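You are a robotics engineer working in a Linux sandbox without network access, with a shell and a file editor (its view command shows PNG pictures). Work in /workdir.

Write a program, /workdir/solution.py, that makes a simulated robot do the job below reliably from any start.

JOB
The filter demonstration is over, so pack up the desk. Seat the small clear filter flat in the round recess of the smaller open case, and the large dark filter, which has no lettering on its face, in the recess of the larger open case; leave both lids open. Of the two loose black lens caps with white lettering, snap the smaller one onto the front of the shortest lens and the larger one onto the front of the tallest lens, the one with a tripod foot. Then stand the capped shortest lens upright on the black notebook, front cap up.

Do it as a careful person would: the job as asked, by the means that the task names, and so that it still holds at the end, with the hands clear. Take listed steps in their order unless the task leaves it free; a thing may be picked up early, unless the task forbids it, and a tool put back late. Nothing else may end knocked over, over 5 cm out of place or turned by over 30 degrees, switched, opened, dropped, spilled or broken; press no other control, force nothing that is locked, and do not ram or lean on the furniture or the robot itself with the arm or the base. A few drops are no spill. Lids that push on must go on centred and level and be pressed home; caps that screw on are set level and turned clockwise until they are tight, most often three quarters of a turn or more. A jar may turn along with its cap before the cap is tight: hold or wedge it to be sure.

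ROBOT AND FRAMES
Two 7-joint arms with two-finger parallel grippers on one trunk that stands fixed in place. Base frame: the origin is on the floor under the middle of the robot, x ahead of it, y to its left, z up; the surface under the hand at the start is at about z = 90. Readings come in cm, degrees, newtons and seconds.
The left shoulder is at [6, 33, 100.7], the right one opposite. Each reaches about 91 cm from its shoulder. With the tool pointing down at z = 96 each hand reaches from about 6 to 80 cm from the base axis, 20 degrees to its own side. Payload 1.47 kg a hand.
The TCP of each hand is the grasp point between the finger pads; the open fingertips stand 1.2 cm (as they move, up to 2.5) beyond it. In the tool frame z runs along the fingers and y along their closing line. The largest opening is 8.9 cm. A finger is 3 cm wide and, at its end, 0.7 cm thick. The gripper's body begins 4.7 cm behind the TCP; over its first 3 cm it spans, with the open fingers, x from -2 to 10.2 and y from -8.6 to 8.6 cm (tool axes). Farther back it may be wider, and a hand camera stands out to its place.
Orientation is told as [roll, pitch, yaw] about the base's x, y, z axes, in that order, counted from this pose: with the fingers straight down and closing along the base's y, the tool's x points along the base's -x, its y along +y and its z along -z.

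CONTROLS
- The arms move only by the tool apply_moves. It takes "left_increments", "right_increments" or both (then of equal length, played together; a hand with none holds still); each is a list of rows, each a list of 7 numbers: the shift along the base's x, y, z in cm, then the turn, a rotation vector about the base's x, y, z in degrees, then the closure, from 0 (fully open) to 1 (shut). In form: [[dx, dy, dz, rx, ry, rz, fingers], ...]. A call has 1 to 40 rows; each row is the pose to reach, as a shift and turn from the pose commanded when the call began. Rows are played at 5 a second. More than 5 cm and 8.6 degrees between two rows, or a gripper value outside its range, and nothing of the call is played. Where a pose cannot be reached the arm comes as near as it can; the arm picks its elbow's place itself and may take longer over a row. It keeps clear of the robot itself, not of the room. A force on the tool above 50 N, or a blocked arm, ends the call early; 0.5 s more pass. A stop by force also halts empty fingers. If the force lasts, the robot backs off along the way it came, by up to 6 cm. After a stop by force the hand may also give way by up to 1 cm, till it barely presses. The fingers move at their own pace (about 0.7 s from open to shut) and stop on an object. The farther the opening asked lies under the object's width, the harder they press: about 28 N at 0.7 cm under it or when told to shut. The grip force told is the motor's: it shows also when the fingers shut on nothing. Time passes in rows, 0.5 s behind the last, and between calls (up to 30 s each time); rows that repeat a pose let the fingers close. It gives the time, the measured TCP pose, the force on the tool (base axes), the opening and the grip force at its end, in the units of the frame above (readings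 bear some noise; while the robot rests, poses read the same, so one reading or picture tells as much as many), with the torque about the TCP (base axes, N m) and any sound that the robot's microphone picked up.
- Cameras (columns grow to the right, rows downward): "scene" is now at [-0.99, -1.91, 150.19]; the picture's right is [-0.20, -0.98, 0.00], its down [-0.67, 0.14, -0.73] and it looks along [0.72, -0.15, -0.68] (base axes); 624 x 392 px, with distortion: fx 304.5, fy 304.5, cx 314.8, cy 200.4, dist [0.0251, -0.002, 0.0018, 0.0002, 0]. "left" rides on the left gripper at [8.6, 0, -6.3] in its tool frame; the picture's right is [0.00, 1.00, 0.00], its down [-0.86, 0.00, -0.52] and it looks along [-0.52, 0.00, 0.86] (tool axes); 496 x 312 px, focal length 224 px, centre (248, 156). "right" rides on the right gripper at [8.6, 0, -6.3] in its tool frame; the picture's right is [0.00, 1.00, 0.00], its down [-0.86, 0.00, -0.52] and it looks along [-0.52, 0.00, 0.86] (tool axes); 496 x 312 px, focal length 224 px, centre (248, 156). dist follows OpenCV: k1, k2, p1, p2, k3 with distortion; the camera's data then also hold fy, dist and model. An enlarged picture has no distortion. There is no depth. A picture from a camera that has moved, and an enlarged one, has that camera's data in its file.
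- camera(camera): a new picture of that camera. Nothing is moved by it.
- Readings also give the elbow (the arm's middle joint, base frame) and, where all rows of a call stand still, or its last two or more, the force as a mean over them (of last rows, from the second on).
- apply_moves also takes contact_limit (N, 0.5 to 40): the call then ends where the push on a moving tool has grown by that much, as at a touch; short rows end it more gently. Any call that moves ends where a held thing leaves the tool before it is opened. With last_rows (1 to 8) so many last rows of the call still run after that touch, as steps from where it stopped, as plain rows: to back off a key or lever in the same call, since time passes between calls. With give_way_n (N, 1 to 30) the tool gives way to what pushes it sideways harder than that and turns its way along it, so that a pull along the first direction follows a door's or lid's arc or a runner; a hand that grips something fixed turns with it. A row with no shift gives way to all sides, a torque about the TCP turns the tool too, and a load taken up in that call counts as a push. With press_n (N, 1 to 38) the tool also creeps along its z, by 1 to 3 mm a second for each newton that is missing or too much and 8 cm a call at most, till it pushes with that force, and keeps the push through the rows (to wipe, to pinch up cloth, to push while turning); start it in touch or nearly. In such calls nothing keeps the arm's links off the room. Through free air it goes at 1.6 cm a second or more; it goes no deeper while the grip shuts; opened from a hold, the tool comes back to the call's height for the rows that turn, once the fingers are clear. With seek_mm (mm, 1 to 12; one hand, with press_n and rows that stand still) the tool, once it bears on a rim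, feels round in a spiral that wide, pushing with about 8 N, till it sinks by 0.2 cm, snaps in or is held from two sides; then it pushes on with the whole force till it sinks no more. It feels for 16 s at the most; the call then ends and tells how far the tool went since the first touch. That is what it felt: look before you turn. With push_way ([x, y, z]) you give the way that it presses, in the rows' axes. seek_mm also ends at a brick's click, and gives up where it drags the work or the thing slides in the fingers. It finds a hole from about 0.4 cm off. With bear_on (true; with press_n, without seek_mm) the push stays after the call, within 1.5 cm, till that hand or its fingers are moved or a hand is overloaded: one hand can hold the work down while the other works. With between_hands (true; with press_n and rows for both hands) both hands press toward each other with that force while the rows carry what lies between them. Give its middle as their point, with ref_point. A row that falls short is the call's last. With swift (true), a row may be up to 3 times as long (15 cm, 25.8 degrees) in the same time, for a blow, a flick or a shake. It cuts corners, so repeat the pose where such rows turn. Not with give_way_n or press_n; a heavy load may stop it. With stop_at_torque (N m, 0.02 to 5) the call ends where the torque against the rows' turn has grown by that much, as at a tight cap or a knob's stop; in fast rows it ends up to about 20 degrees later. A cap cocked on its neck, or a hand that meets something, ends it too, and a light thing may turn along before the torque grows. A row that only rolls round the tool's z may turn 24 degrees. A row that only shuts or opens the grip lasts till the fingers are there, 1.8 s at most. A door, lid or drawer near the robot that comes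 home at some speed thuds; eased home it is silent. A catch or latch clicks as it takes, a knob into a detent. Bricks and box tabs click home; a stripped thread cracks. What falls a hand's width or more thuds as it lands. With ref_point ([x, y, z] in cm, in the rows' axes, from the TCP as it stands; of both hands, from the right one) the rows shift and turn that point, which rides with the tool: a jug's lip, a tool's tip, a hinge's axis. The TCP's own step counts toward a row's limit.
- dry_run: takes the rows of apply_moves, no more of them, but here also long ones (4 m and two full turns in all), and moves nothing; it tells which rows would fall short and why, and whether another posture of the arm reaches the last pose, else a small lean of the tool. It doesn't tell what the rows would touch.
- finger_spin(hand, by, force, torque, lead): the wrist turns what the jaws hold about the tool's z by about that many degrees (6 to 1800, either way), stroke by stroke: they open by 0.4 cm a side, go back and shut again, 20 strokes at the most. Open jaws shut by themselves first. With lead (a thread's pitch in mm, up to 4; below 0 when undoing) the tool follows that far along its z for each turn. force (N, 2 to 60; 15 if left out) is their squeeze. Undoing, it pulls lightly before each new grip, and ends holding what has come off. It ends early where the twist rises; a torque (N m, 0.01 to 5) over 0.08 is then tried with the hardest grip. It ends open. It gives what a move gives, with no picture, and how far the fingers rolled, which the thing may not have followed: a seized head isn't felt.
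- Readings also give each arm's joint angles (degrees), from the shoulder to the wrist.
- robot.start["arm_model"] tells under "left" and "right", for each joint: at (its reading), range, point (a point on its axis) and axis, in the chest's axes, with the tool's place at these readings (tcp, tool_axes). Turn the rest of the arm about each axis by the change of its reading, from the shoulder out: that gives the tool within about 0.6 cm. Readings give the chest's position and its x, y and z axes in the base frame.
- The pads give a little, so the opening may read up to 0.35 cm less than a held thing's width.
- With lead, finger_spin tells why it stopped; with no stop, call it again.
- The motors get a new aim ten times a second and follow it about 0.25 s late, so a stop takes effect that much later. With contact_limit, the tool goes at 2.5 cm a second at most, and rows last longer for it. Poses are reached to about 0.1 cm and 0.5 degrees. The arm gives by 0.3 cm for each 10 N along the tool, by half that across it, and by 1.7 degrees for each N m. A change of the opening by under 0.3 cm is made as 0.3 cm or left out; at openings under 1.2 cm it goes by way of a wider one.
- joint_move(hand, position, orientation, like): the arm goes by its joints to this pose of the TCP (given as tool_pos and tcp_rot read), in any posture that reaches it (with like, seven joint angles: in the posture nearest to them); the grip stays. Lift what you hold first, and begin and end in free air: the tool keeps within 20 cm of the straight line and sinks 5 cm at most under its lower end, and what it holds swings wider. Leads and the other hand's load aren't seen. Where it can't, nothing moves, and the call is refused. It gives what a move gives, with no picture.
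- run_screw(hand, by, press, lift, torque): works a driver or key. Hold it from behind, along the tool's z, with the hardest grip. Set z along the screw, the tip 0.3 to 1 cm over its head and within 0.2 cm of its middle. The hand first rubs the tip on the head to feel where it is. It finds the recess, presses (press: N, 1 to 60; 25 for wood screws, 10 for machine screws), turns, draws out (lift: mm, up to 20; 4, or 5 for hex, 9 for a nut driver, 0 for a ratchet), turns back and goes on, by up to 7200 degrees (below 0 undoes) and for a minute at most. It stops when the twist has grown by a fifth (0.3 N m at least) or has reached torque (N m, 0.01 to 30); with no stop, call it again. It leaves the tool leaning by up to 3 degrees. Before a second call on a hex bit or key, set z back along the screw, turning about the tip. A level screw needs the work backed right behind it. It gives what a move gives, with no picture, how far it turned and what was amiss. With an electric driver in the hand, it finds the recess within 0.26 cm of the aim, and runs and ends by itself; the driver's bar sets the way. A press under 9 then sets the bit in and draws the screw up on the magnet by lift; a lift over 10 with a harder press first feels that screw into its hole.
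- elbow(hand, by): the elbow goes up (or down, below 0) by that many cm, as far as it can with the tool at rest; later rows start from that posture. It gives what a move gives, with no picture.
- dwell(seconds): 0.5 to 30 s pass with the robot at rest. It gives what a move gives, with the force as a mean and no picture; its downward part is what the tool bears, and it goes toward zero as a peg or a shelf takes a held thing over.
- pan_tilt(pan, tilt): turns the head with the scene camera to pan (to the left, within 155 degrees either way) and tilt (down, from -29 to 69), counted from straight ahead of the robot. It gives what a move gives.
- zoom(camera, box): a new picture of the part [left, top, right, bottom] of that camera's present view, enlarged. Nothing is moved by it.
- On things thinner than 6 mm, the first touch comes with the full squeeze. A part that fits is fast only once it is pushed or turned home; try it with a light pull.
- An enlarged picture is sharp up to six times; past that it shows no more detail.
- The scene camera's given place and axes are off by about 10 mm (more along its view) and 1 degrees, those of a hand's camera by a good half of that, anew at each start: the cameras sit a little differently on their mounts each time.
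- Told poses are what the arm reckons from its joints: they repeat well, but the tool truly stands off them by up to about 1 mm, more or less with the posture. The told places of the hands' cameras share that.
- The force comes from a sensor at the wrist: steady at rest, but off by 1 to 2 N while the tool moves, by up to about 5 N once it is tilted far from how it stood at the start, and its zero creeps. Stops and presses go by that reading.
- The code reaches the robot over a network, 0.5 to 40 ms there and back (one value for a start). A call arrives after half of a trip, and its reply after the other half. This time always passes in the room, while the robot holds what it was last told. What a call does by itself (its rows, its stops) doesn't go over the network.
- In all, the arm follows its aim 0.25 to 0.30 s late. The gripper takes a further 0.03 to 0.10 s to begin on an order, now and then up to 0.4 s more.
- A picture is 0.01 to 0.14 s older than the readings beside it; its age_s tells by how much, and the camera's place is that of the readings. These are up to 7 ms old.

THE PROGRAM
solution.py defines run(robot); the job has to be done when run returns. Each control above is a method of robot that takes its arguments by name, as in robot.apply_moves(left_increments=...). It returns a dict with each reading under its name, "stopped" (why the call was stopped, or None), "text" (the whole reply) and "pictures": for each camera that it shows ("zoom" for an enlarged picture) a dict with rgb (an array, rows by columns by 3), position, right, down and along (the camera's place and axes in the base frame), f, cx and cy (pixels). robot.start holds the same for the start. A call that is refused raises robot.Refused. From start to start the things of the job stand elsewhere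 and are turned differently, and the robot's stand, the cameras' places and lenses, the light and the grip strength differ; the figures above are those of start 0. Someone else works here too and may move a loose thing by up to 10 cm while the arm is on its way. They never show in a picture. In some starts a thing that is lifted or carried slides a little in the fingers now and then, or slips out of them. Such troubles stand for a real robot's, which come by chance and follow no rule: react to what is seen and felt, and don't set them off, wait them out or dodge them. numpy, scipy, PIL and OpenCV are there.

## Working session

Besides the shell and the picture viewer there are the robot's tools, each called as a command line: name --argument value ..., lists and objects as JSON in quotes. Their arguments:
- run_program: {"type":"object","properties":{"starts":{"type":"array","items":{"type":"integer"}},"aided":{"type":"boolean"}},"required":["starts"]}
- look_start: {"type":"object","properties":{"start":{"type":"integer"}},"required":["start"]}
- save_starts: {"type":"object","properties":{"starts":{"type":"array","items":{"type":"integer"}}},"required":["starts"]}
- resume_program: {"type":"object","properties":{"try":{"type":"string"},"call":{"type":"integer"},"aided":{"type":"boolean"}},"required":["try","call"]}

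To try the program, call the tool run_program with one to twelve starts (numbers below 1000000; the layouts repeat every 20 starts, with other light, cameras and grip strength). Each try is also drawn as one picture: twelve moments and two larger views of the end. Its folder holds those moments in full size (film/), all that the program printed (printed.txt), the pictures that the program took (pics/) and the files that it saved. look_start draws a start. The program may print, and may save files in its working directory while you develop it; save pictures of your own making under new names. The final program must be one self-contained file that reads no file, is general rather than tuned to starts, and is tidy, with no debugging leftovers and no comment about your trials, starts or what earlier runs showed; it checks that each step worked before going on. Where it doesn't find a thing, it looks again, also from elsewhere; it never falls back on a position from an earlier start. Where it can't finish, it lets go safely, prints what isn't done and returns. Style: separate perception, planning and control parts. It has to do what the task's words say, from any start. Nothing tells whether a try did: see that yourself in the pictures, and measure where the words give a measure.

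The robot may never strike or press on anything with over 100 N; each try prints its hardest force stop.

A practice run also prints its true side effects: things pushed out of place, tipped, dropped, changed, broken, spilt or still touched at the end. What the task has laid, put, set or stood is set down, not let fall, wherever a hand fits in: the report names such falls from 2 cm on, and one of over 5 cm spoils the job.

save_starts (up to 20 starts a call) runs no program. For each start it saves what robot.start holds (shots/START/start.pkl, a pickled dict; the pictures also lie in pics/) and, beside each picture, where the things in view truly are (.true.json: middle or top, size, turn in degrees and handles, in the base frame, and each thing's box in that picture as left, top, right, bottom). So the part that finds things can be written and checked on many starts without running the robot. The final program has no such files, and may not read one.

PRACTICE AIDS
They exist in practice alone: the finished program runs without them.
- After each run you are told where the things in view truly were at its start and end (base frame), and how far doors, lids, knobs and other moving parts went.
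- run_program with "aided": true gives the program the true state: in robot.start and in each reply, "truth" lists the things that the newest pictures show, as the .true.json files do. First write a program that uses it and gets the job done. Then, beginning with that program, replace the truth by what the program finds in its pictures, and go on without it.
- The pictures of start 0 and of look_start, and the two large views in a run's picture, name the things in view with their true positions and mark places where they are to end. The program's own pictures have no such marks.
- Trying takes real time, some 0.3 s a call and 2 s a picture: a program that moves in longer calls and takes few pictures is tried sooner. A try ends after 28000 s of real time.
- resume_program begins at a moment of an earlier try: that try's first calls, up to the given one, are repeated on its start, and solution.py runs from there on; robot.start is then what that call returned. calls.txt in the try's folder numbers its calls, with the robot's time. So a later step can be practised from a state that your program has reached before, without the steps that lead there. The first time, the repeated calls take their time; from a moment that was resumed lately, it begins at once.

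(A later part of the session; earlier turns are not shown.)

```bash
cd /workdir; cat src/c_plan.py
```

```text
# ======================================================================================
# Planning
# ======================================================================================

@dataclass(frozen=True)
class Obstacle:
    """An upright prism over a rectangle with rounded corners (a cylinder where half is zero)."""
    at: np.ndarray
    top: float
    radius: float = 0.0
    half: tuple = (0.0, 0.0)
    yaw: float = 0.0
    margin: float = 0.0

    def plan_distance(self, points):
        local = (points[..., :2] - self.at[:2]) @ about(UP, self.yaw)[:2, :2]
        beyond = np.abs(local) - self.half
        return np.linalg.norm(np.maximum(beyond, 0), axis=-1) + np.minimum(beyond.max(-1), 0) - self.radius

    def distance(self, points):
        side, above = self.plan_distance(points), points[..., 2] - self.top
        outside = np.hypot(np.maximum(side, 0), np.maximum(above, 0))
        return outside + np.minimum(np.maximum(side, above), 0) - self.margin


def obstacles_of(thing):
    """Prisms around a thing, grown by the doubt about its place."""
    (a, b), base = thing.half, thing.at[2] - thing.rest_height

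    def prism(x, y, top, radius=0.0, half=(0.0, 0.0)):
        middle = thing.offset(x, y)
        slope = norm(thing.up[:2]) * (radius + max(half)) - (middle - thing.at) @ thing.up
        return Obstacle(middle, base + top + slope, radius + thing.doubt, half, thing.yaw)

    if thing.kind == "case":
        return [prism(0, 0, 0.7, half=(a, b)), prism(1.5 * a, 0, 1.15, half=(a / 2 + 0.15, b)),
                prism(2.5 * a, 0, 1.5, half=(a / 2, b))]
    if thing.kind == "book":
        return [prism(0, 0, thing.shape.height, half=(a, b))]
    prisms = [prism(0, 0, thing.shape.height + CAP_HEIGHT * (thing.kind == "lens"), thing.shape.radius)]
    if thing.shape is TALL_LENS:
        prisms += [prism(5.6, 0, 8.2, 0.2, (2.1, 1.1)), prism(7.4, 0, 14.1, 0.2, (0.3, 1.8)), prism(0, 4.6, 8.0, 0.9)]
    return prisms


def footprint(thing):
    """Points that cover what a thing takes up on the desk."""
    if thing.kind not in ("case", "book"):
        return thing.at + thing.shape.radius * heading_ring(24)
    a, b = thing.half
    return thing.box(np.linspace(-a, 3 * a if thing.kind == "case" else a, 21), np.linspace(-b, b, 9), [0])


def clearance(balls, obstacles):
    """The least gap between balls (rows of x, y, z, radius) and obstacles."""
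    return min((float((o.distance(balls[:, :3]) - balls[:, 3]).min()) for o in obstacles), default=99.0)


def finger_balls(gap):
    """The fingers and their links as balls in the tool frame."""
    tip, balls = tip_reach(gap), []
    for side in (-1, 1):
        pad = gap / 2
        for x in (-1.2, -0.4, 0.4, 1.2):
            balls.append((x, side * (pad + 0.35), tip - 0.35, 0.4))
        for x in (-0.85, 0.0, 0.85):
            balls += [(x, side * (pad + 0.7), tip - back, 0.75) for back in (1.6, 2.6, 3.6)]
        for x in (-0.5, 0.5):
            balls += [(x, side * (pad + 1.2), tip - 4.5, 1.0), (x, side * (pad + 2.4), tip - 6.1, 1.1)]
        balls += [(0.0, side * min(7.7, pad + 3.8), tip - 7.6, 1.1), (0.0, side * 6.0, -7.7, 1.1)]
    return np.array(balls)


def fingertips(pose, gap):
    """The corners of the fingertips."""
    return pose.at + np.array(list(product((-1.5, 1.5), (-gap / 2, gap / 2), [tip_reach(gap)]))) @ pose.axes.T


PALM_BALLS = np.array(
    [(x, y, -5.4, 0.9) for x in (-1.2, 0.5, 2.2) for y in (-4.3, -2.2, 0, 2.2, 4.3)]
    + [(x, y, z, 1.3) for z, xs in ((-7.5, (-1.3, 2.1)), (-10, (-1.8, 2.3)), (-12.5, (-2.2, 2.5)))
       for x in xs for y in (-3.9, -2, 0, 2, 3.9)]
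    + [(-4.5, y, z, 1.3) for y in (-2, 0, 2) for z in (-9.1, -11)]
    + [(9.3, 0, -7.8, 2.2), (7.0, 0, -10.3, 0.9), (5.0, 0, -11.5, 0.9), (0, 4.6, -16.3, 1.2)]
    + [(0, 0, z, 3.9) for z in (-13, -15.5, -18, -21, -24.5)])


def hand_balls(pose, gap, extra=()):
    local = np.vstack([finger_balls(gap), PALM_BALLS, np.reshape(extra, (-1, 4))])
    return np.column_stack([pose.at + local[:, :3] @ pose.axes.T, local[:, 3]])


@dataclass(frozen=True)
class Grip:
    """Where a thing sits in the hand: the middle of its underside and its up, both in the tool frame."""
    at: np.ndarray
    up: np.ndarray
    tips: float
    lean: float

    @classmethod
    def planned(cls, gap, tips, lean=0.0):
        """The fingers lean about their closing line, and their lowest corner is so high above the underside."""
        up = np.array([np.sin(np.radians(lean)), 0, -np.cos(np.radians(lean))])
        contact = np.array([-np.clip(lean / 10, -0.9, 0.9), 0, tip_reach(gap)])
        corner = np.array([-1.5 * np.sign(lean), 0, tip_reach(gap)])
        return cls(contact + ((corner - contact) @ up - tips) * up, up, tips, lean)

    def taken(self, pose, at, up):
        """The grip on a thing at a given place; the fingers centre it between them."""
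        return replace(self, at=(at - pose.at) @ pose.axes * [1, 0, 1], up=up @ pose.axes)

    def thing_at(self, pose):
        return pose.at + pose.axes @ self.at, pose.axes @ self.up

    def tool_pose(self, at, up, yaw):
        """The tool pose with a given yaw that brings the thing to a place."""
        pose = Pose(at, yaw, up)
        for _ in range(6):
            pose = replace(pose, up=unit(pose.up + up - pose.axes @ self.up))
        return pose.shifted(-pose.axes @ self.at)

    def balls(self, shape):
        """The held thing as balls in the tool frame."""
        across = np.cross([0, 1, 0], self.up)
        disc = heading_ring(20) @ [across, np.cross(self.up, across), self.up]
        return np.array([(*(self.at + z * self.up + (shape.radius - 0.3) * spoke), 0.4)
                         for z in np.arange(0.4, shape.height, 1.5) for spoke in disc])


class Kinematics:
    """One arm's joints, and the posture that it takes by itself along a row of tool poses."""
    LEAST_ELBOW = 33.0
    JOINT_MARGIN = 4.0

    def __init__(self, model, chest, chest_axes):
        self.chest, self.chest_axes = np.array(chest, float), np.array(chest_axes, float).T
        self.zero = np.array(model["at"], float)
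        self.points = np.array(model["point"], float)
        self.axes = np.array([unit(a) for a in model["axis"]])
        self.tcp, self.tool_axes = np.array(model["tcp"], float), np.array(model["tool_axes"], float).T
        self.limits = np.array(model["range"], float) + [self.JOINT_MARGIN, -self.JOINT_MARGIN]
        self.limits[3, 0] = self.LEAST_ELBOW
        self.shoulder = self.chest + self.chest_axes @ self.points[0]
        self.sense = float(np.sign(self.axes[0, 2]))

    def forward(self, joints):
        turn, shift = self.chest_axes, self.chest
        points, axes = np.empty((7, 3)), np.empty((7, 3))
        for i in range(7):
            points[i], axes[i] = turn @ self.points[i] + shift, turn @ self.axes[i]
            turn = turn @ about(self.axes[i], joints[i] - self.zero[i])
            shift = points[i] - turn @ self.points[i]
        return points, axes, turn @ self.tcp + shift, turn @ self.tool_axes

    def solve(self, joints, pose, rounds=12):
        """The joint angles for a pose that are reached with the least change, or None.

        A joint that is already beyond its limit may stay there, but go no farther."""
        joints, goal = np.array(joints, float), pose.axes
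        low, high = np.minimum(self.limits[:, 0], joints), np.maximum(self.limits[:, 1], joints)
        for _ in range(rounds):
            points, axes, tcp, tool = self.forward(joints)
            error = np.r_[(pose.at - tcp) / 30, np.cross(tool.T, goal.T).sum(0) / 2]
            if np.abs(error).max() < 1e-3:
                return joints if (joints >= low).all() and (joints <= high).all() else None
            jacobian = np.vstack([np.cross(axes, tcp - points).T / 30, axes.T])
            change = jacobian.T @ np.linalg.solve(jacobian @ jacobian.T + 1e-4 * np.eye(6), error)
            joints += np.degrees(change) * min(1.0, 0.3 / np.abs(change).max())
            if joints[3] < low[3] - 15:
                break
        return None

    def plain_yaw(self, at):
        """The yaw at which the last joint stands in the middle of its range."""
        return bearing(at - self.shoulder) + 180.0

    def elbow_up(self, pose):
        """The posture for a pose with the arm in an upright plane, or None."""
        azimuth, spin = bearing(pose.at - self.shoulder), pose.yaw - self.plain_yaw(pose.at)
        guess = np.clip([self.sense * azimuth, 0, 0, 100, 0, 80, -self.sense * spin], *self.limits.T)
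        return self.solve(guess, pose, rounds=40) if abs(spin) < 180 else None

    def pose_of(self, at, axes, joints):
        up = -axes[:, 2]
        yaw = bearing(leaning(up).T @ -axes[:, 0])
        about_yaw = self.plain_yaw(at) - self.sense * joints[6]
        return Pose(np.array(at, float), about_yaw + wrapped(yaw - about_yaw), up)

    def link_balls(self, joints):
        """Wrist, forearm and upper arm as balls in the base frame."""
        points, axes, _, tool = self.forward(joints)
        elbow, wrist, flange = points[3], points[5], points[6]
        root = wrist + axes[4] * ((elbow - wrist) @ axes[4])
        neck = flange - 7.0 * tool[:, 2]
        balls = [(*(neck + s * (wrist - neck)), 4.2) for s in (0.33, 0.66)]
        for s in np.linspace(0, 1, 12):
            across = axes[5] if s < 0.5 else axes[3]
            balls += [(*(wrist + s * (root - wrist) + y * across), 4.3 + s) for y in (-3.5, 0, 3.5)]
        balls += [(*(self.shoulder + s * (elbow - self.shoulder)), 8.0) for s in (0.3, 0.65, 1.0)]
        return np.array(balls)

    def room_along(self, joints, poses, gap, obstacles, load=(), enough=-99.0):
        """The least clearance along poses and the last posture; (-99, None) where they are out of reach."""
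        room = 99.0
        column = [Obstacle(self.shoulder, self.shoulder[2] + 6, 8.0)]
        for pose in poses:
            joints = self.solve(joints, pose)
            if joints is None:
                return -99.0, None
            hand = hand_balls(pose, gap, load)
            room = min(room, clearance(np.vstack([hand, self.link_balls(joints)]), obstacles),
                       clearance(hand, column))
            if room < enough:
                return room, None
        return room, joints


HOVER = 3.4
TOUCH_GAP = 2.5
RELEASE = 0.5
MOST_SLIDE = 4.2
GOOD_ACCESS = 3.4
TIP_HEIGHT = {"clear filter": 0.38, "dark filter": 0.38, "cap": 0.4, "lens": 4.45}
PLAY = {"case": 0.1, "lens": 0.2}


def planned_grip(thing, lean=0.0):
    tips = 0.0 if thing.face_down else TIP_HEIGHT[thing.kind] - (lean / 58) ** 2
    return Grip.planned(thing.width, max(tips, 0.08), lean)


def open_gap(thing):
    return min(FULL_GAP, thing.width + 1.4)


def seat_of(host):
    """Where the underside of a thing belongs on its host, and which way is up there."""
    height = {"case": 0.0, "lens": host.shape.height - CAP_SKIRT, "book": host.shape.height}[host.kind]
    return host.at + height * host.up, host.up


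def landing_places(desk, thing):
    """The dark things on which a fallen thing may have come to lie, the nearest first."""
    kinds = {"cap": ("lens", "case"), "lens": ("book",)}.get(thing.kind, ("case",))
    bases = [(obstacles_of(base)[0].plan_distance(thing.fell_from), base) for base in desk.standing(thing)
             if base.kind in kinds and thing.fell_from[2] > base.top[2] - 1]
    return [base for apart, base in sorted(bases, key=lambda pair: pair[0]) if apart < 8]


@dataclass(frozen=True)
class Station:
    """A tool pose at which the fingers work, and how good it is."""
    merit: float
    grip: Grip
    pose: Pose


class Planner:
    """Chooses from where one hand looks, how it takes hold and which way it travels."""
    LEAST_ROOM = 0.7
    TRAVEL_ROOM = 2.0
    DETOUR_ROUNDS = 250

    def __init__(self, kinematics, desk, view_from):
        self.kinematics, self.desk, self.view_from = kinematics, desk, view_from
        self.random = np.random.default_rng(0)

    @property
    def floor(self):
        """The desk with the flat things on it."""
        return Obstacle(np.zeros(3), self.desk.height + 1.5, 500.0)

    def tall(self, *without):
        return [o for t in self.desk.present(*without) if t.kind == "lens" for o in obstacles_of(t)]

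    def low(self, *without):
        return [o for t in self.desk.present(*without) if t.kind != "lens" and not t.host for o in obstacles_of(t)]

    def distance(self, at):
        return norm(flat(at - self.kinematics.shoulder))

    def station(self, grip, at, up, gap, without, yaw=None, turn_cost=0.003, extra=()):
        """The best way to bring a grip to a place (and on by the extra shifts), or None where there is no room.

        The fingers keep off the things that are not left out; they may come down on a lid if need be."""
        tall, low, plain = self.tall(*without), self.low(*without), self.kinematics.plain_yaw(at)
        lids = [o for thing in without if thing.kind == "case" for o in obstacles_of(thing)[1:]]
        yaw, stretch, options = plain if yaw is None else yaw, max(0.0, self.distance(at) - 55) / 30, []
        for spin in range(-160, 161, 10):
            pose = grip.tool_pose(at, up, plain + spin)
            poses = [pose] + [pose.shifted(shift) for shift in extra]
            balls = np.vstack([hand_balls(p, gap) for p in poses])
            room, beside = clearance(balls, tall), clearance(balls, low)
            if room >= self.LEAST_ROOM and beside >= 0:
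                merit = min(room, 3.0) - stretch + 2 * min(beside, 0.6) + 4 * np.clip(clearance(balls, lids), -0.2, 0.05)
                options.append((merit - abs(spin) / 400 - turn_cost * abs(pose.yaw - yaw), poses))
        for merit, poses in sorted(options, key=lambda option: -option[0]):
            joints = self.kinematics.elbow_up(poses[0])
            poses = poses + [p.raised(height) for height in (HOVER / 2, HOVER) for p in (poses[-1], poses[0])]
            if joints is not None and self.kinematics.room_along(joints, poses, gap, tall)[0] >= self.LEAST_ROOM:
                return Station(merit, grip, poses[0])
        return None

    def pick_station(self, thing, lean, yaw=None, turn_cost=0.003):
        return self.station(planned_grip(thing, lean), thing.at, thing.up, open_gap(thing), [thing], yaw, turn_cost)

    def put_station(self, thing, grip, host, yaw=None):
        """A lens is held by a ring that turns, so it is best not turned on the way."""
        at, up = seat_of(host)
        inward = unit(flat(self.kinematics.shoulder - at))
        stations = (self.station(grip, at + nearer * inward, up, thing.width + RELEASE, [thing, host], yaw,
                                 0.1 if thing.kind == "lens" else 0.003)
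                    for nearer in ((0, 1.5, 3) if host.kind == "book" else (0,)))
        return next(filter(None, stations), None)

    def transfer(self, thing, host, lean):
        """The station for picking up a thing that lets it be put on its host, with the merit of both, or None."""
        pick = self.pick_station(thing, lean)
        put = pick and self.put_station(thing, pick.grip, host, pick.pose.yaw)
        if put and thing.kind == "lens":
            pick = self.pick_station(thing, lean, put.pose.yaw, 0.1)
        return put and replace(pick, merit=min(pick.merit, put.merit))

    def viewpoints(self, thing, yaw, gap, load=(), heights=(7, 11, 17, 25), margin=1.5):
        """Tool poses from which the camera has a thing in plain view; those near a yaw and a height come first."""
        plain, tall = self.kinematics.plain_yaw(thing.top), self.tall()
        outline = thing.top + (thing.shape.radius + margin) * heading_ring(16)
        yaw = plain + np.clip(yaw - plain, -160, 160)
        options = [(abs(turn) / 25 + rank + abs(x + 2) / 6 + abs(y) / 5 + lean / 8, yaw + turn, height, x, y, lean)
                   for turn in range(-320, 321, 20) if abs(yaw + turn - plain) <= 160
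                   for rank, height in enumerate(heights) for x in (-2, -7, 4) for y in (0, -6, 6)
                   for lean in ((0,) if len(load) else (0, 20))]
        for _, yaw, height, x, y, lean in sorted(options):
            up = self.leaning_out(thing.top, lean)
            pose = Pose(thing.top + height * up, yaw, up)
            pose = pose.shifted(pose.axes @ [x, y, 0])
            balls, view = hand_balls(pose, gap, load), self.view_from(pose)
            if clearance(balls, tall) < self.TRAVEL_ROOM or not view.shows(outline):
                continue
            rays = view.at + np.linspace(0.15, 0.97, 16)[:, None, None] * (outline - view.at)
            hidden = (np.linalg.norm(rays[..., None, :] - balls[:, :3], axis=-1) < balls[:, 3] + 0.1).any(-1)
            hidden |= np.any([o.distance(rays) < 0 for o in self.tall(thing)], axis=0)
            if hidden.any(0).mean() < 0.3 and self.kinematics.elbow_up(pose) is not None:
                yield pose

    def leaning_out(self, at, lean):
        return unit(UP - np.tan(np.radians(lean)) * unit(flat(at - self.kinematics.shoulder)))

    def high_pose(self, at, height=34.0, lean=0.0, farthest=45.0):
        """A pose well above everything, in the direction of a place; leaning out, the camera looks straight down."""
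        shoulder = self.kinematics.shoulder
        out = unit(flat(at - shoulder))
        at = flat(shoulder) + out * np.clip(self.distance(at) - 5, 27, farthest) + (self.desk.height + height) * UP
        return Pose(at, self.kinematics.plain_yaw(at), self.leaning_out(at, lean))

    def within_reach(self, pose):
        inward = unit(flat(self.kinematics.shoulder - pose.at))
        drawn_in = (pose.shifted(step * inward) for step in range(0, 30, 3))
        return next((p for p in drawn_in if self.kinematics.elbow_up(p) is not None), pose)

    def plain_routes(self, start, goal, loaded):
        """Up, across and down.  What is carried stays low, an empty hand goes high."""
        short = norm(flat(goal.at - start.at)) < 10
        level = max(start.at[2], goal.at[2], self.desk.height + (0 if loaded or short else 11.0))
        for z in [level] if loaded else [level, max(level, self.desk.height + 28)]:
            yield [self.within_reach(start.at_height(z)), self.within_reach(goal.at_height(z)), goal]

    def detour(self, joints, start, goal, loaded, follow):
        """Grows a tree of short random moves till the goal can be reached from one of them; waypoints or None."""
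        tree = [([start], joints)]
        low, high = np.minimum(start.at, goal.at) - [16, 16, 0], np.maximum(start.at, goal.at) + [16, 16, 0]
        for share in np.linspace(0, 1, self.DETOUR_ROUNDS):
            ceiling = high + max(0, self.desk.height + 32 - high[2]) * (share ** 3 if loaded else 1) * UP
            aim = start.towards(goal, self.random.uniform())
            aim = Pose(self.random.uniform(low, ceiling), aim.yaw + self.random.uniform(-50, 50), aim.up)
            apart = [norm(path[-1].at - aim.at) + abs(path[-1].yaw - aim.yaw) / 8 for path, _ in tree]
            path, posture = tree[np.argmin(apart)]
            path = path + [path[-1].towards(aim, min(1, 9 / min(apart)))]
            posture = follow(posture, path[-2:])
            if posture is None:
                continue
            tree.append((path, posture))
            for ending in ([goal], [goal.at_height(max(goal.at[2], path[-1].at[2])), goal]):
                if follow(posture, path[-1:] + ending) is not None:
                    path = path + ending
                    for k in range(len(path) - 2, 0, -1):
                        if follow(joints, path[:k] + path[k + 1:]) is not None:
                            del path[k]
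                    return path[1:]
        return None

    def route(self, joints, start, goal, gap, load=()):
        """Waypoints that keep clear of everything, or come no nearer to it than the two ends are; or None."""
        def follow(posture, path):
            poses = between(path[0], path[1:], 2.0, 8.0)
            if all(clearance(hand_balls(pose, gap, load), obstacles) >= 0 for pose in poses):
                return self.kinematics.room_along(posture, poses, gap, obstacles, load, 0.0)[1]
            return None

        postures = [posture for posture in (joints, self.kinematics.elbow_up(goal)) if posture is not None]
        ends = np.vstack([hand_balls(pose, gap, load) for pose in (start, goal)]
                         + [self.kinematics.link_balls(posture) for posture in postures])
        for room in (self.TRAVEL_ROOM, self.LEAST_ROOM):
            obstacles = [replace(o, margin=min(room, clearance(ends, [o]) - 0.2)) for o in self.tall() + [self.floor]]
            plain = (way for way in self.plain_routes(start, goal, len(load) > 0)
                     if follow(joints, [start] + way) is not None)
            waypoints = next(plain, None) or self.detour(joints, start, goal, len(load) > 0, follow)
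            if waypoints:
                return waypoints
        return None

    def bare_stations(self, grip, gap, near, radius, yaw=None, turn_cost=0.003, shun=()):
        """Stations at places in the last wide picture with nothing but desk around them, the nearest first."""
        known = self.tall() + self.low() + list(shun)
        around = np.vstack([share * radius * heading_ring(16) for share in (0.3, 0.7, 1)])
        for at in sorted(self.desk.search.places(2.0, near, 40.0), key=lambda place: norm(flat(place - near))):
            if 25 < self.distance(at) < 66 and min(o.plan_distance(at) for o in known) > radius \
                    and self.desk.cluttered(at + around).max() < 0.5:
                station = self.station(grip, at, UP, gap, [], yaw, turn_cost)
                if station and station.merit > 3:
                    yield station

    def level_way(self, grip, at, roll):
        """Poses in which the tool turns from upright to level, facing the other arm, and brings a grip to a place."""
        out = np.array([0.0, np.sign(self.kinematics.shoulder[1]), 0.0])
        return [grip.tool_pose(at + back * out, unit(up), 180 - roll * out[1])
                for back, up in ((16, UP), (16, UP + out), (12, out), (0, out))]

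    def slide_station(self, case, shift):
        """The fingertips stand in the recess; they lean where they must."""
        stations = (self.station(Grip.planned(TOUCH_GAP, 0.0, lean), case.at, UP, TOUCH_GAP, [case],
                                 extra=(shift / 2, shift)) for lean in (0, -15, 15, -30, 30))
        return max(filter(None, stations), key=lambda s: s.merit - abs(s.grip.lean) / 15, default=None)


def gaps(thing, others):
    """The gap between a thing's footprint and each other one's; below zero, how far it must go to get clear."""
    ways = heading_ring(180).T
    extent = (footprint(thing) @ ways).max(0)
    return np.array([((footprint(other) @ ways).min(0) - extent).max() for other in others])


def helpful_slides(desk, planners, case, disc):
    """Shifts that give a case more room, to lie flat or for the hand, as (gain, shift), the best first.

    It stays within a few cm of where it was and bumps into nothing."""
    others = desk.standing(case)
    twin = [other for other in others if other.kind == "case"]
    apart = gaps(case, twin).min(initial=9.0)
    crowded = apart < 3 and not all(map(desk.lies_flat, twin + [case]))

    def worth(moved):
        stations = [planner.put_station(disc, planned_grip(disc), moved) for planner in planners]
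        access = max((min(station.merit, GOOD_ACCESS) for station in stations if station), default=-2.0)
        return access + (gaps(moved, twin).min(initial=max(apart, 0) + 2) if crowded else 0.0)

    now, least, options = worth(case), np.minimum(gaps(case, others) - 0.1, 0.4), []
    if now > GOOD_ACCESS - 0.6 and not crowded:
        return []
    for length, way in product((1.5, 3.0, MOST_SLIDE), heading_ring(16)):
        shift = length * way
        path = [replace(case, at=case.at + share * shift) for share in (0.5, 1.0)]
        if norm(case.slid + shift) < MOST_SLIDE + 0.01 and all((gaps(step, others) >= least).all() for step in path) \
                and desk.cluttered(footprint(path[-1])).mean() < 0.1:
            options.append((worth(path[-1]) - now - 0.05 * length, shift))
    return sorted((option for option in options if option[0] > 0.4), key=lambda option: -option[0])
```

```bash
cd /workdir; cat src/b2_things.py
```

```text
# ======================================================================================
# Perception: the things of the job, and finding them in a picture
# ======================================================================================

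@dataclass(eq=False)
class Thing:
    """A thing and its place: the middle of its underside (of a case: of the recess's floor).

    The yaw points to a case's lid, to a lens's tripod foot or along the notebook.  The doubt is how far the
    place may be off, slid how far the robot has pushed the thing, and the host what it has been put on.
    A thing that fell from the fingers may lie on anything, till it is seen to lie flat on the desk again.
    """
    name: str
    kind: str
    shape: Shape
    half: tuple = (0.0, 0.0)
    at: np.ndarray = None
    up: np.ndarray = field(default_factory=UP.copy)
    yaw: float = 0.0
    doubt: float = np.inf
    slid: np.ndarray = field(default_factory=lambda: np.zeros(3))
    held: bool = False
    lost: bool = False
    fell_from: np.ndarray = None
    face_down: bool = False
    host: "Thing" = None

    @property
    def found(self):
        return self.at is not None and not self.lost

    @property
    def fallen(self):
        return self.fell_from is not None

    @property
    def rest_height(self):
        return RECESS_FLOOR if self.kind == "case" else 0.0

    @property
    def width(self):
        return 2 * self.shape.radius

    @property
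    def top(self):
        return self.at + self.shape.height * self.up

    def turn_over(self):
        self.face_down = not self.face_down
        self.shape = Shape([(self.shape.height - z, radius) for z, radius in self.shape.corners[::-1]])

    def offset(self, x, y, z=0.0):
        return self.at + about(UP, self.yaw) @ [x, y, z]

    def box(self, x, y, z):
        return np.array([self.offset(*corner) for corner in product(x, y, z)])

    def hulls(self, grown=0.0):
        """What it hides in a picture, as sets of points."""
        a, b = np.add(self.half, grown)
        if self.kind in ("case", "book"):
            return [self.box((-a, a), (-b, b), (0, self.shape.height))]
        hulls = self.shape.hulls(self.at, self.up, grown)
        if self.shape is TALL_LENS:
            hulls += [self.box((0, 7.8), (-1.1, 1.1), (6.2, 7.9)), self.box((7.1, 7.9), (-1.7, 1.7), (6.2, 14.1))]
        return hulls


RECESS_FLOOR, CASE_WALL = 0.32, 0.38
CAP_SKIRT, CAP_HEIGHT = 0.28, 0.45
RIM, LETTERING = 0.4, 0.06
SHORT_LENS = Shape([(0, 3.17), (1.4, 3.2), (2.7, 3.5), (4.3, 3.62), (4.3, 3.68), (5.5, 3.67), (5.5, 3.48), (6.0, 3.48),
                    (6.0, 3.2), (6.3, 3.2)])
MIDDLE_LENS = Shape([(0, 3.2), (1.4, 3.3), (4, 4.1), (12.5, 4.2)])
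TALL_LENS = Shape([(0, 3.12), (1.4, 3.3), (3.5, 3.5), (4, 3.78), (6, 3.8), (6.5, 4.16), (15, 4.22), (18, 4.3),
                   (21, 4.33), (21, 4.21), (22.2, 4.21)])


def filter_shape(radius, height):
    return Shape([(0, radius - 0.09), (0.2, radius - 0.09), (0.2, radius), (height, radius)])


def cap_shape(radius):
    return Shape([(0, radius - 0.21), (CAP_SKIRT, radius - 0.21), (CAP_SKIRT, radius), (0.63, radius),
                  (0.73, radius - 0.08)])


def recess_shape(radius):
    return Shape([(0, radius), (0.25, radius)], hollow=True)


def desk_things():
    """The things, in the order in which they are best told from one another."""
    return [Thing("notebook", "book", Shape([(0, 13), (1.3, 13)]), half=(10.5, 7.75)),
            Thing("tall lens", "lens", TALL_LENS),
            Thing("spare lens", "lens", MIDDLE_LENS),
            Thing("large case", "case", recess_shape(4.04), half=(4.85, 4.5)),
            Thing("small case", "case", recess_shape(3.09), half=(3.9, 3.55)),
            Thing("short lens", "lens", SHORT_LENS),
            Thing("large cap", "cap", cap_shape(3.96)),
            Thing("dark filter", "dark filter", filter_shape(3.935, 0.72)),
            Thing("small cap", "cap", cap_shape(3.01)),
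            Thing("clear filter", "clear filter", filter_shape(2.99, 0.67))]


def ramp(values, zero, one):
    return np.clip((values - zero) / (one - zero), 0, 1)


def mean_seen(values, least=0.5):
    """The mean over the last axis of what is not NaN; NaN where too little is left."""
    seen = np.isfinite(values).sum(-1)
    return np.where(seen >= max(1, least * values.shape[-1]), np.nansum(values, -1) / np.maximum(seen, 1), np.nan)


@dataclass(frozen=True)
class Match:
    """A thing as a picture seems to show it, and whether all of it is in the picture."""
    quality: float
    guess: Thing
    whole: bool


class Search:
    """Scores places on the desk for each kind of thing, by how dark, white or wooden a picture is around them."""

    def __init__(self, view, desk_height):
        self.view, self.desk_height = view, desk_height
        red, green, blue = np.moveaxis(cv2.GaussianBlur(view.rgb, (0, 0), 0.6), -1, 0)
        wood = (red - blue > 0.17 * (red + blue)) & (green > 0.7 * red) & (red > 50) & (view.covered == 0)
        self.desk = np.zeros(red.shape, np.uint8)
        self.maps = {name: np.full(red.shape, np.nan, np.float32) for name in ("light", "dark", "white", "wood")}
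        if wood.mean() < 0.03:
            return
        wood &= red > 0.5 * np.median(red[wood])
        _, patches, sizes, _ = cv2.connectedComponentsWithStats(cv2.erode(np.uint8(wood), np.ones((3, 3))))
        large = np.flatnonzero(sizes[1:, -1] > 0.1 * sizes[1:, -1].max(initial=0)) + 1
        if len(large):
            cv2.fillConvexPoly(self.desk, cv2.convexHull(cv2.findNonZero(np.uint8(np.isin(patches, large)))), 1)
        nearby = [cv2.resize(cv2.GaussianBlur(cv2.resize(np.float32(part), (62, 39), interpolation=cv2.INTER_AREA),
                                              (0, 0), 3), view.size) for part in (red * wood, wood)]
        level = red * (nearby[1] + 0.01) / (nearby[0] + 0.01 * np.median(red[wood]))
        bluish = (blue + 4) / (red + 8) / np.median(blue[wood] / red[wood])
        grey = ramp(bluish, 1.3, 1.65)
        dark = np.maximum(ramp(level, 0.45, 0.3), grey * ramp(level, 0.65, 0.5))
        white = grey * ramp(level, 0.5, 0.65)
        wall = ramp(bluish, 2.8, 3.4) * (self.desk == 0)
        hidden = np.where(view.covered > 0, np.nan, 0)
        maps = dict(light=np.log(red + green + 20), dark=dark * (1 - wall), white=white, wood=1 - dark - white)
        self.maps = {name: np.float32(values + hidden) for name, values in maps.items()}
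        self.maps["light"][self.desk == 0] = self.maps["wood"][self.desk == 0] = np.nan

    def leave_out(self, thing, grown=0.2):
        """What a known thing takes up in the picture no longer counts for or against any other."""
        taken = self.view.hull_mask(thing.hulls(grown)) > 0
        for values in self.maps.values():
            values[taken] = np.nan

    def read(self, name, points):
        if not len(points):
            return np.zeros(points.shape[:-1])
        return self.view.sample(self.maps[name], self.view.project(points))

    def places(self, step, near=None, within=None):
        """A grid of the places on the desk that are in the picture."""
        middle, within = (np.array([45.0, 0.0]), 90.0) if within is None else (near, within)
        ticks = np.arange(-within, within + step / 2, step)
        x, y = np.meshgrid(middle[0] + ticks, middle[1] + ticks)
        grid = np.stack([x, y, np.full_like(x, self.desk_height)], -1)
        inside = (self.view.sample(self.desk, self.view.project(grid), 0) > 0) & (self.view.depth(grid) > 3)
        return grid[inside & (np.hypot(x - middle[0], y - middle[1]) <= within)]

    def ring(self, name, places, radius, z, count=24):
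        return self.read(name, places[:, None] + radius * heading_ring(count) + z * UP)

    def step_across(self, lighter, darker):
        return mean_seen(np.clip((np.minimum.reduce(lighter) - np.minimum.reduce(darker)) / 0.6, -0.5, 1), 0.45)

    def score_disc(self, thing, places):
        r = thing.shape.radius
        outside = np.maximum(*(self.ring("light", places, r + 0.55, z) for z in (0.0, 0.8)))
        edge = self.step_across([outside], [self.ring("light", places, r - 0.45, 0.4)])
        face = np.hstack([self.ring("wood", places, share * r, 0.4, 12) for share in (0.45, 0.75)])
        return edge * (1 - mean_seen(face))

    def score_hoop(self, thing, places):
        r = thing.shape.radius
        edge = self.step_across([self.ring("light", places, r + gap, 0.35) for gap in (-1.2, 0.8)],
                                [self.ring("light", places, r + gap, 0.35) for gap in (-0.35, -0.1, 0.1)])
        return edge if thing.fallen else edge * np.sqrt(mean_seen(self.ring("wood", places, r + 1.0, 0.2), 0.3))

    def score_case(self, thing, places):
        r = thing.shape.radius
        edge = self.step_across([self.ring("light", places, r - 0.55, 0.4)],
                                [self.ring("light", places, r + gap, 0.5) for gap in (0.05, 0.3)])
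        corners = np.sort(np.nan_to_num(self.ring("dark", places, 1.25 * r, 0.4), nan=0.5))[:, -6:].mean(1)
        return edge * (1 - mean_seen(self.ring("wood", places, 0.6 * r, 0.4))) * corners

    def score_lens(self, thing, places):
        """The inside of the expected silhouette should be dark, and wood should lie all round it."""
        view, shape = self.view, thing.shape
        away = places - view.at
        away[:, 2] = 0
        away /= np.linalg.norm(away, axis=1, keepdims=True) + 1e-9
        sideways = np.cross(UP, away)

        def read(name, grown):
            heights = np.linspace(0.12, 0.88, 6) * shape.height
            spots = [(side, z) for z in heights for side in (-90, 90)]
            spots += [(a, shape.height - 0.5) for a in range(-75, 76, 25)] + [(a, 0.5) for a in range(120, 241, 30)]
            angle, z = np.radians([a for a, _ in spots])[:, None], np.array([z for _, z in spots])
            points = places[:, None] + z[:, None] * UP + (np.interp(z, *shape.corners.T)[:, None] + grown) * (
                np.cos(angle) * away[:, None] + np.sin(angle) * sideways[:, None])
            values = self.read(name, points)
            if grown > 0:
                for height, radius in shape.corners[[len(shape.corners) // 2, -1]]:
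                    level = view.at + (points - view.at) * ((self.desk_height + height - view.at[2])
                                                            / (points[..., 2:] - view.at[2]))
                    values[np.linalg.norm((level - places[:, None])[..., :2], axis=-1) < radius + 0.3] = np.nan
            return values

        inside = mean_seen(np.hstack([read("dark", -0.8), read("dark", -2.2)]), 0.7)
        return ramp(inside, 0.4, 1) * ramp(mean_seen(read("wood", 0.9), 0.3), 0.3, 1)

    def score_book(self, thing, places, yaw, shown=0.6):
        def read(name, grown, z):
            (a, b), ticks = np.add(thing.half, grown), np.linspace(-0.85, 0.85, 6)
            spots = [spot for t in ticks for side in (-1, 1) for spot in ((a * t, b * side, z), (a * side, b * t, z))]
            return mean_seen(self.read(name, places[:, None] + np.array(spots) @ about(UP, yaw).T), shown)

        return (1 - read("wood", -0.7, 0.7)) * (1 - read("wood", -4.0, 1.3)) * read("wood", 1.2, 0.7)

    def candidates(self, thing, near=None, within=None):
        """The best few places for a thing, as (score, place, yaw), best first."""
        places = self.places(dict(book=1.5, lens=0.8).get(thing.kind, 0.4), near, within)
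        if thing.kind == "clear filter":
            rings = [self.ring("light", places, radius, 0.35, 12) for radius in (1.7, 2.85, 4.0)]
            places = places[self.step_across(rings[::2], rings[1:2]) > 0.1]
        else:
            places = places[mean_seen(self.ring("wood", places, 1.8, 0.4, 6), 0.3) < 0.45]
        yaws = np.arange(0, 180, 7.5) if thing.kind == "book" else [0.0]
        scores = np.array([self.score(thing, places, yaw) for yaw in yaws]).reshape(len(yaws), -1)
        found = []
        while len(found) < 4 and scores.max(initial=0) > 0.2:
            turn, place = np.unravel_index(scores.argmax(), scores.shape)
            found.append(self.sharpen(thing, places[place], yaws[turn]))
            scores[:, np.linalg.norm(places - places[place], axis=1) < thing.shape.radius] = 0
        return sorted(found, key=lambda candidate: -candidate[0])

    def score(self, thing, places, yaw):
        if thing.kind == "book":
            return np.nan_to_num(self.score_book(thing, places, yaw))
        method = {"lens": self.score_lens, "case": self.score_case, "clear filter": self.score_hoop}
        return np.nan_to_num(method.get(thing.kind, self.score_disc)(thing, places))

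    def sharpen(self, thing, place, yaw):
        """The middle of the plateau of scores around a candidate."""
        ticks = np.linspace(-1, 1, 9) * dict(book=1.6, lens=1.0).get(thing.kind, 0.5)
        places = place + np.array([(x, y, 0) for x in ticks for y in ticks])
        yaws = yaw + (np.linspace(-6, 6, 7) if thing.kind == "book" else np.zeros(1))
        scores = np.array([self.score(thing, places, turn) for turn in yaws])
        weights = np.maximum(scores - 0.95 * scores.max(), 0) + 1e-12
        weights /= weights.sum()
        return float(scores.max()), weights.sum(0) @ places + thing.rest_height * UP, float(weights.sum(1) @ yaws)

    def match(self, thing, within, least=None):
        """The best match for a thing near its place or, wholly in the picture, anywhere; or None."""
        least = least or (0.6 if thing.shape is TALL_LENS else 0.7)
        for score, at, yaw in self.candidates(thing, thing.at, within):
            guess = replace(thing, at=at, up=UP, yaw=yaw if thing.kind == "book" else thing.yaw)
            whole = self.view.shows(np.vstack(guess.hulls()))
            if score >= least and (whole or within) and (support := self.outline_support(guess, least)):
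                return Match(score * support, guess, whole)
        return None

    def outline_support(self, guess, least):
        """How well a round thing's outline fits, or 0 if that or its lettering is wrong; moves the guess onto it."""
        view = self.view
        if guess.kind == "book":
            return 0.8
        found = fit(guess.shape, [view], guess.at, height=0.5, reaches=(0.9, 0.5, 0.3))
        if found.seen < 0.45 or found.support < least - (0.25 if guess.kind == "lens" else 0.1):
            return 0.0
        if guess.kind == "dark filter" or guess.kind == "cap" and not (guess.fallen or guess.face_down):
            if (lettering(view, replace(guess, at=found.at)) > LETTERING) != (guess.kind == "cap"):
                return 0.0
        lift = guess.shape.height * UP
        guess.at = view.on_plane(view.project(found.at + lift), guess.top[2]) - lift
        return found.support

    def lid_direction(self, case):
        """The dark tray has four corners, and the lid beside it bears a white label."""
        (a, b), yaws = case.half, np.arange(0, 360, 2.0)
        turns = np.array([about(UP, yaw) for yaw in yaws])

        def read(name, spots):
            points = case.at + np.einsum("tij,pj->tpi", turns, spots)
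            return np.nan_to_num(self.read(name, points), nan=0.4).mean(1)

        corners = [(x * (a - back), y * (b - side), 0.1) for x in (-1, 1) for y in (-1, 1)
                   for back, side in ((0.7, 0.7), (0.7, 1.3), (1.3, 0.7))]
        label = [(x * a, y * b, 0.3) for x in (1.3, 1.8, 2.3, 2.8) for y in (-0.7, -0.3, 0.1)]
        clear = [(x * a, y * b, 0.3) for x in (1.3, 2.0, 2.8) for y in (-1.15, 0.55)]
        scores = read("dark", corners) + read("white", label) - 0.5 * read("white", clear)
        return float(yaws[gaussian_filter1d(scores, 1.5, mode="wrap").argmax()])

    def foot_direction(self, lens):
        """The direction of a lens's tripod foot and how well it shows (0 to 1)."""
        yaws = np.arange(0, 360, 3.0)
        barrel = self.view.hull_mask(lens.shape.hulls(lens.at, UP, 0.4)) > 0
        dark = np.where(barrel, np.nan, self.maps["dark"]).astype(np.float32)
        foot = [(7.5, y, z) for y in (-1.1, 0, 1.1) for z in (7, 9, 11, 13)]
        foot += [(x, y, 7.1) for x in (5, 5.8, 6.6) for y in (-0.5, 0.5)]
        points = lens.at + np.einsum("tij,pj->tpi", np.array([about(UP, yaw) for yaw in yaws]), foot)
        values = self.view.sample(dark, self.view.project(points))
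        scores = gaussian_filter1d(np.nan_to_num(2 * values - 1).mean(1), 1.0, mode="wrap")
        return float(yaws[scores.argmax()]), float(scores.max())


def light_strokes(view, disc, extent=0.75):
    """A grid in the plane of a disc's face, in radii, and what stands out as thin and light at its points."""
    x, y = np.meshgrid(*[np.arange(-extent, extent + 0.01, 0.01875)] * 2)
    grid = np.dstack([x, y, 0 * x])
    pixels = view.project(disc.top + disc.shape.radius * grid @ leaning(disc.up).T)
    light = cv2.GaussianBlur(np.log(view.sample(view.rgb, pixels, 999.0).sum(-1) + 30), (0, 0), 1.0)
    return grid, cv2.morphologyEx(light, cv2.MORPH_TOPHAT, cv2.getStructuringElement(cv2.MORPH_ELLIPSE, (17, 17)))


def lettering(view, disc):
    """How much a light line of text stands out across the middle of a dark disc."""
    (grid, strokes), best = light_strokes(view, disc), 0.0
    for angle in range(0, 180, 10):
        along, across = grid @ heading(angle), np.abs(grid @ heading(angle + 90))
        band = [strokes[(across < 0.15) & (abs(along - part) < 0.09)].mean() for part in (-0.3, -0.15, 0.15, 0.3)]
        beside = strokes[(abs(across - 0.45) < 0.075) & (abs(along) < 0.45)].mean()
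        best = max(best, float(min(band) - beside))
    return best


def centred_on_text(view, cap):
    """How much a cap's face shows text and nothing around it, and its place with the text in the middle."""
    for _ in range(4):
        grid, strokes = light_strokes(view, cap)
        spread = np.linalg.norm(grid, axis=-1)
        text = np.maximum(strokes[spread < 0.6] - strokes[spread < 0.6].max() / 3, 0) + 1e-9
        cap = replace(cap, at=cap.at + cap.shape.radius * text @ grid[spread < 0.6] / text.sum())
    return lettering(view, cap) - 2 * strokes[(spread > 0.6) & (spread < 0.75)].mean(), cap.at


def lettered_place(views, cap, within):
    """Where all pictures show a cap's lettering, near a guess and as high as that; or None."""
    reach = within / cap.shape.radius
    grids, maps = zip(*(light_strokes(view, cap, reach + 0.75) for view in views))
    strokes = np.min([cv2.GaussianBlur(values, (0, 0), 13) for values in maps], axis=0)
    peaks = (strokes == maximum_filter(strokes, 21)) & (np.linalg.norm(grids[0], axis=-1) < reach)
    best, place = 0.0, None
    for peak in grids[0][peaks][np.argsort(-strokes[peaks])[:12]]:
        guess = replace(cap, at=cap.at + cap.shape.radius * peak)
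        merits, places = zip(*(centred_on_text(view, guess) for view in views))
        note("lettered", np.round(merits, 2), np.round(places, 1).tolist(), level=1)
        if min(merits) > best and norm(np.ptp(places, axis=0)) < 1.0:
            best, place = min(merits), np.mean(places, axis=0)
    return place


def darkened_place(views, disc, within, others):
    """Where a disc near a guess is dark all over and accounts for most darkness that no other thing does; or None."""
    radius = disc.shape.radius
    x, y = np.meshgrid(*[np.arange(-within - radius, within + radius, 0.06)] * 2)
    grid, spread, evidence = (disc.at + disc.top) / 2 + np.dstack([x, y, 0 * x]), np.hypot(x, y), []
    for view in views:
        explained = np.zeros_like(view.covered)
        for other in others:
            if other.kind != "clear filter":
                hole = other.shape.mask(view, other.at) if other.kind == "case" else 0
                explained |= view.hull_mask(other.hulls()) > hole
        red = cv2.GaussianBlur(view.rgb[..., 0], (0, 0), 0.6)
        dark = (2 * ramp(red / np.percentile(red, 80), 0.38, 0.24) - 1) * (view.covered == 0)
        evidence.append(view.sample(np.float32(np.where(explained, np.minimum(dark, 0), dark)), view.project(grid), 0))
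    opaque = np.float32((spread < radius) & (spread > (radius - RIM) * (disc.kind == "clear filter")))
    scores = cv2.filter2D(np.mean(evidence, axis=0), -1, opaque / opaque.sum()) * (spread < within)
    note("darkened", float(scores.max()), grid[scores == scores.max()][0].round(2), level=1)
    if scores.max() < 0.12:
        return None
    return flat(grid[scores > scores.max() - 0.02].mean(0)) + disc.at[2] * UP


class Desk:
    """What is known of the things on the desk."""
    FARTHEST_MOVE = 15.0
    PARTLY_SEEN = 3.5

    def __init__(self):
        self.height, self.felt, self.things, self.search, self.seen = 90.0, False, desk_things(), None, []

    def __getitem__(self, name):
        return next(thing for thing in self.things if thing.name == name)

    def present(self, *without):
        return [t for t in self.things if t.at is not None and not t.held and all(t.name != o.name for o in without)]

    def standing(self, *without):
        return [t for t in self.present(*without) if not t.host]

    def set_height(self, height):
        note("desk height", height)
        for thing in self.present():
            thing.at = thing.at + (height - self.height) * UP
        self.height, self.felt = height, True

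    def lose(self, thing, place):
        """Notes that a thing has fallen from a place, or may have."""
        thing.fell_from, thing.at, thing.up = place, flat(place) + self.height * UP, UP
        thing.held, thing.host, thing.lost, thing.doubt = False, None, True, 2.0

    def filled(self, thing):
        return any(other.host is thing for other in self.things)

    def take_in(self, view, doubt):
        """Confirms known things in a wide picture, then looks in what is left for the unknown and the moved."""
        search, open_questions, self.seen = Search(view, self.height), [], []
        for thing in self.things:
            if thing.fallen and thing.shape.low and (match := self.match_fallen(thing, view)):
                self.adopt(search, thing, match, doubt)
        for thing in self.things:
            if thing.held or thing in self.seen or (thing.host and thing.kind != "lens"):
                continue
            if thing.host or (thing.kind == "case" and self.filled(thing)):
                search.leave_out(thing)
            elif thing.at is not None and (match := search.match(thing, min(thing.doubt + doubt + 0.8, 5.0), 0.45)):
                self.adopt(search, thing, match, doubt)
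            else:
                open_questions.append(thing)
        while matches := [(match, thing) for thing in open_questions if thing not in self.seen
                          if (match := search.match(thing, self.FARTHEST_MOVE if thing.found else None))]:
            match, thing = max(matches, key=lambda pair: pair[0].quality)
            self.adopt(search, thing, match, doubt)
        for thing in open_questions:
            if thing.found and thing not in self.seen:
                search.leave_out(thing, min(thing.doubt + doubt, 1.0))
        self.search = search

    def match_fallen(self, thing, view):
        """Looks for a cap or filter near where it fell, also on the cases and the notebook."""
        search = Search(view, self.height)
        for other in self.present(thing):
            if other.kind not in ("case", "book"):
                search.leave_out(other)
        return search.match(thing, self.FARTHEST_MOVE if thing.lost else thing.doubt + 2.0, 0.5)

    def adopt(self, search, thing, match, doubt):
        """Takes over where a picture shows a thing, unless its place is known better."""
        guess = match.guess
        doubt = doubt if match.whole else max(doubt, self.PARTLY_SEEN)
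        moved = not thing.found or norm(flat(guess.at - thing.at)) > thing.doubt + doubt + 0.8
        if moved or doubt <= thing.doubt:
            thing.at, thing.up, thing.yaw, thing.doubt = guess.at, UP, guess.yaw, doubt
            if thing.kind == "case":
                thing.yaw = search.lid_direction(thing)
            if thing.shape is TALL_LENS:
                yaw, shown = search.foot_direction(thing)
                thing.yaw = yaw if shown > 0.25 else thing.yaw
        search.leave_out(replace(guess, yaw=thing.yaw))
        self.seen.append(thing)
        thing.lost = False
        note("seen", thing.name, round(match.quality, 2), guess.at.round(2), round(thing.yaw), "MOVED" * moved, level=1 - moved)

    def lies_flat(self, thing):
        return thing.at[2] - self.height - thing.rest_height < 0.17

    def recognise(self, thing, view, settle=True):
        """Whether a close picture shows a thing about where it should be; if so, it is put where it shows."""
        freedom = (0.1, 0.05) if thing.kind == "lens" and settle and not thing.fallen else (0.5, 4.0)
        found = fit(thing.shape, [view], thing.at, thing.up, *freedom, (min(thing.doubt, 1.5) + 0.6, 0.6, 0.3, 0.15))
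        note("recognise", thing.name, found.at.round(2), round(found.support, 2), round(found.seen, 2), level=1)
        if found.support < 0.5 or found.seen < 0.4:
            return False
        if settle:
            thing.at, thing.up, thing.doubt = found.at, found.up, min(thing.doubt, 0.5)
        return True

    def fix_mount(self, thing, views, mount):
        """Fits a camera's mount to its pictures of one thing, but for its place along the tool."""
        found = fit(thing.shape, views, thing.at, UP, 0.02, 5.0 if thing.kind == "case" else 0.05,
                    (1.4, 0.9, 0.5, 0.3, 0.12, 0.08), mount)
        note("mount", mount.error.round(3), thing, found)
        if found.support < 0.6:
            mount.error = np.zeros(6)
            return False
        thing.at, thing.up, thing.doubt = found.at, found.up, 0.4
        return True

    def fix_mount_height(self, thing, views, mount):
        """Fits a camera's place along the tool to its pictures of a thing that lies flat."""
        found = fit(thing.shape, views, thing.at, UP, 1.0, reaches=(0.9, 0.5, 0.3, 0.12, 0.08))
        note("mount height", thing, found)
        if found.support > 0.5:
            mount.error[:3] += (self.height + thing.rest_height - found.at[2]) * UP @ views[0].told_axes
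        return found.support > 0.5

    def fix_pose(self, thing, views):
        """Fits place, height and tilt to close pictures from several sides, which also show a fallen cap's side."""
        if thing.kind == "cap" and thing.fallen:
            if (max(lettering(view, thing) for view in views) < LETTERING) != thing.face_down:
                thing.turn_over()
        found = max((fit(thing.shape, views, thing.at, thing.up, 0.5, 5.0, (first, first / 2, 0.12, 0.08))
                     for first in (0.6, 0.3)), key=lambda result: result.support)
        level = fit(thing.shape, views, flat(found.at) + (self.height + thing.rest_height) * UP)
        note("measured", thing, found, level)
        if tilt_of(found.up) < 7 if thing.kind == "lens" else self.lies_flat(replace(thing, at=found.at)):
            found = level
        if found.support < (0.4 if thing.fallen else 0.5):
            return False
        thing.at, thing.up, thing.doubt = found.at, found.up, 0.1
        return True

    def fix_place(self, thing, view):
        """Sharpens a measured thing's place by one more picture, unless it is no longer there."""
        found = fit(thing.shape, [view], thing.at, thing.up, reaches=(0.4, 0.15, 0.08))
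        note("confirmed", thing, found)
        if found.support < 0.5 or found.support * found.seen < 0.2 or norm(found.at - thing.at) > 0.4:
            return False
        thing.at = found.at
        return True

    def still_there(self, book, view):
        """Whether the part of the notebook that a picture shows is where it was."""
        score = Search(view, self.height).score_book(book, book.at[None], book.yaw, 0.2)[0]
        note("notebook there", score)
        return not score < 0.6

    def cluttered(self, points):
        """For each point, how far the last wide picture shows something unknown there, or no desk (0 to 1)."""
        pixels = self.search.view.project(points[None])
        dark = np.nan_to_num(self.search.view.sample(self.search.maps["dark"], pixels))
        return np.maximum(dark, self.search.view.sample(self.search.desk, pixels, 1) == 0)[0]
```

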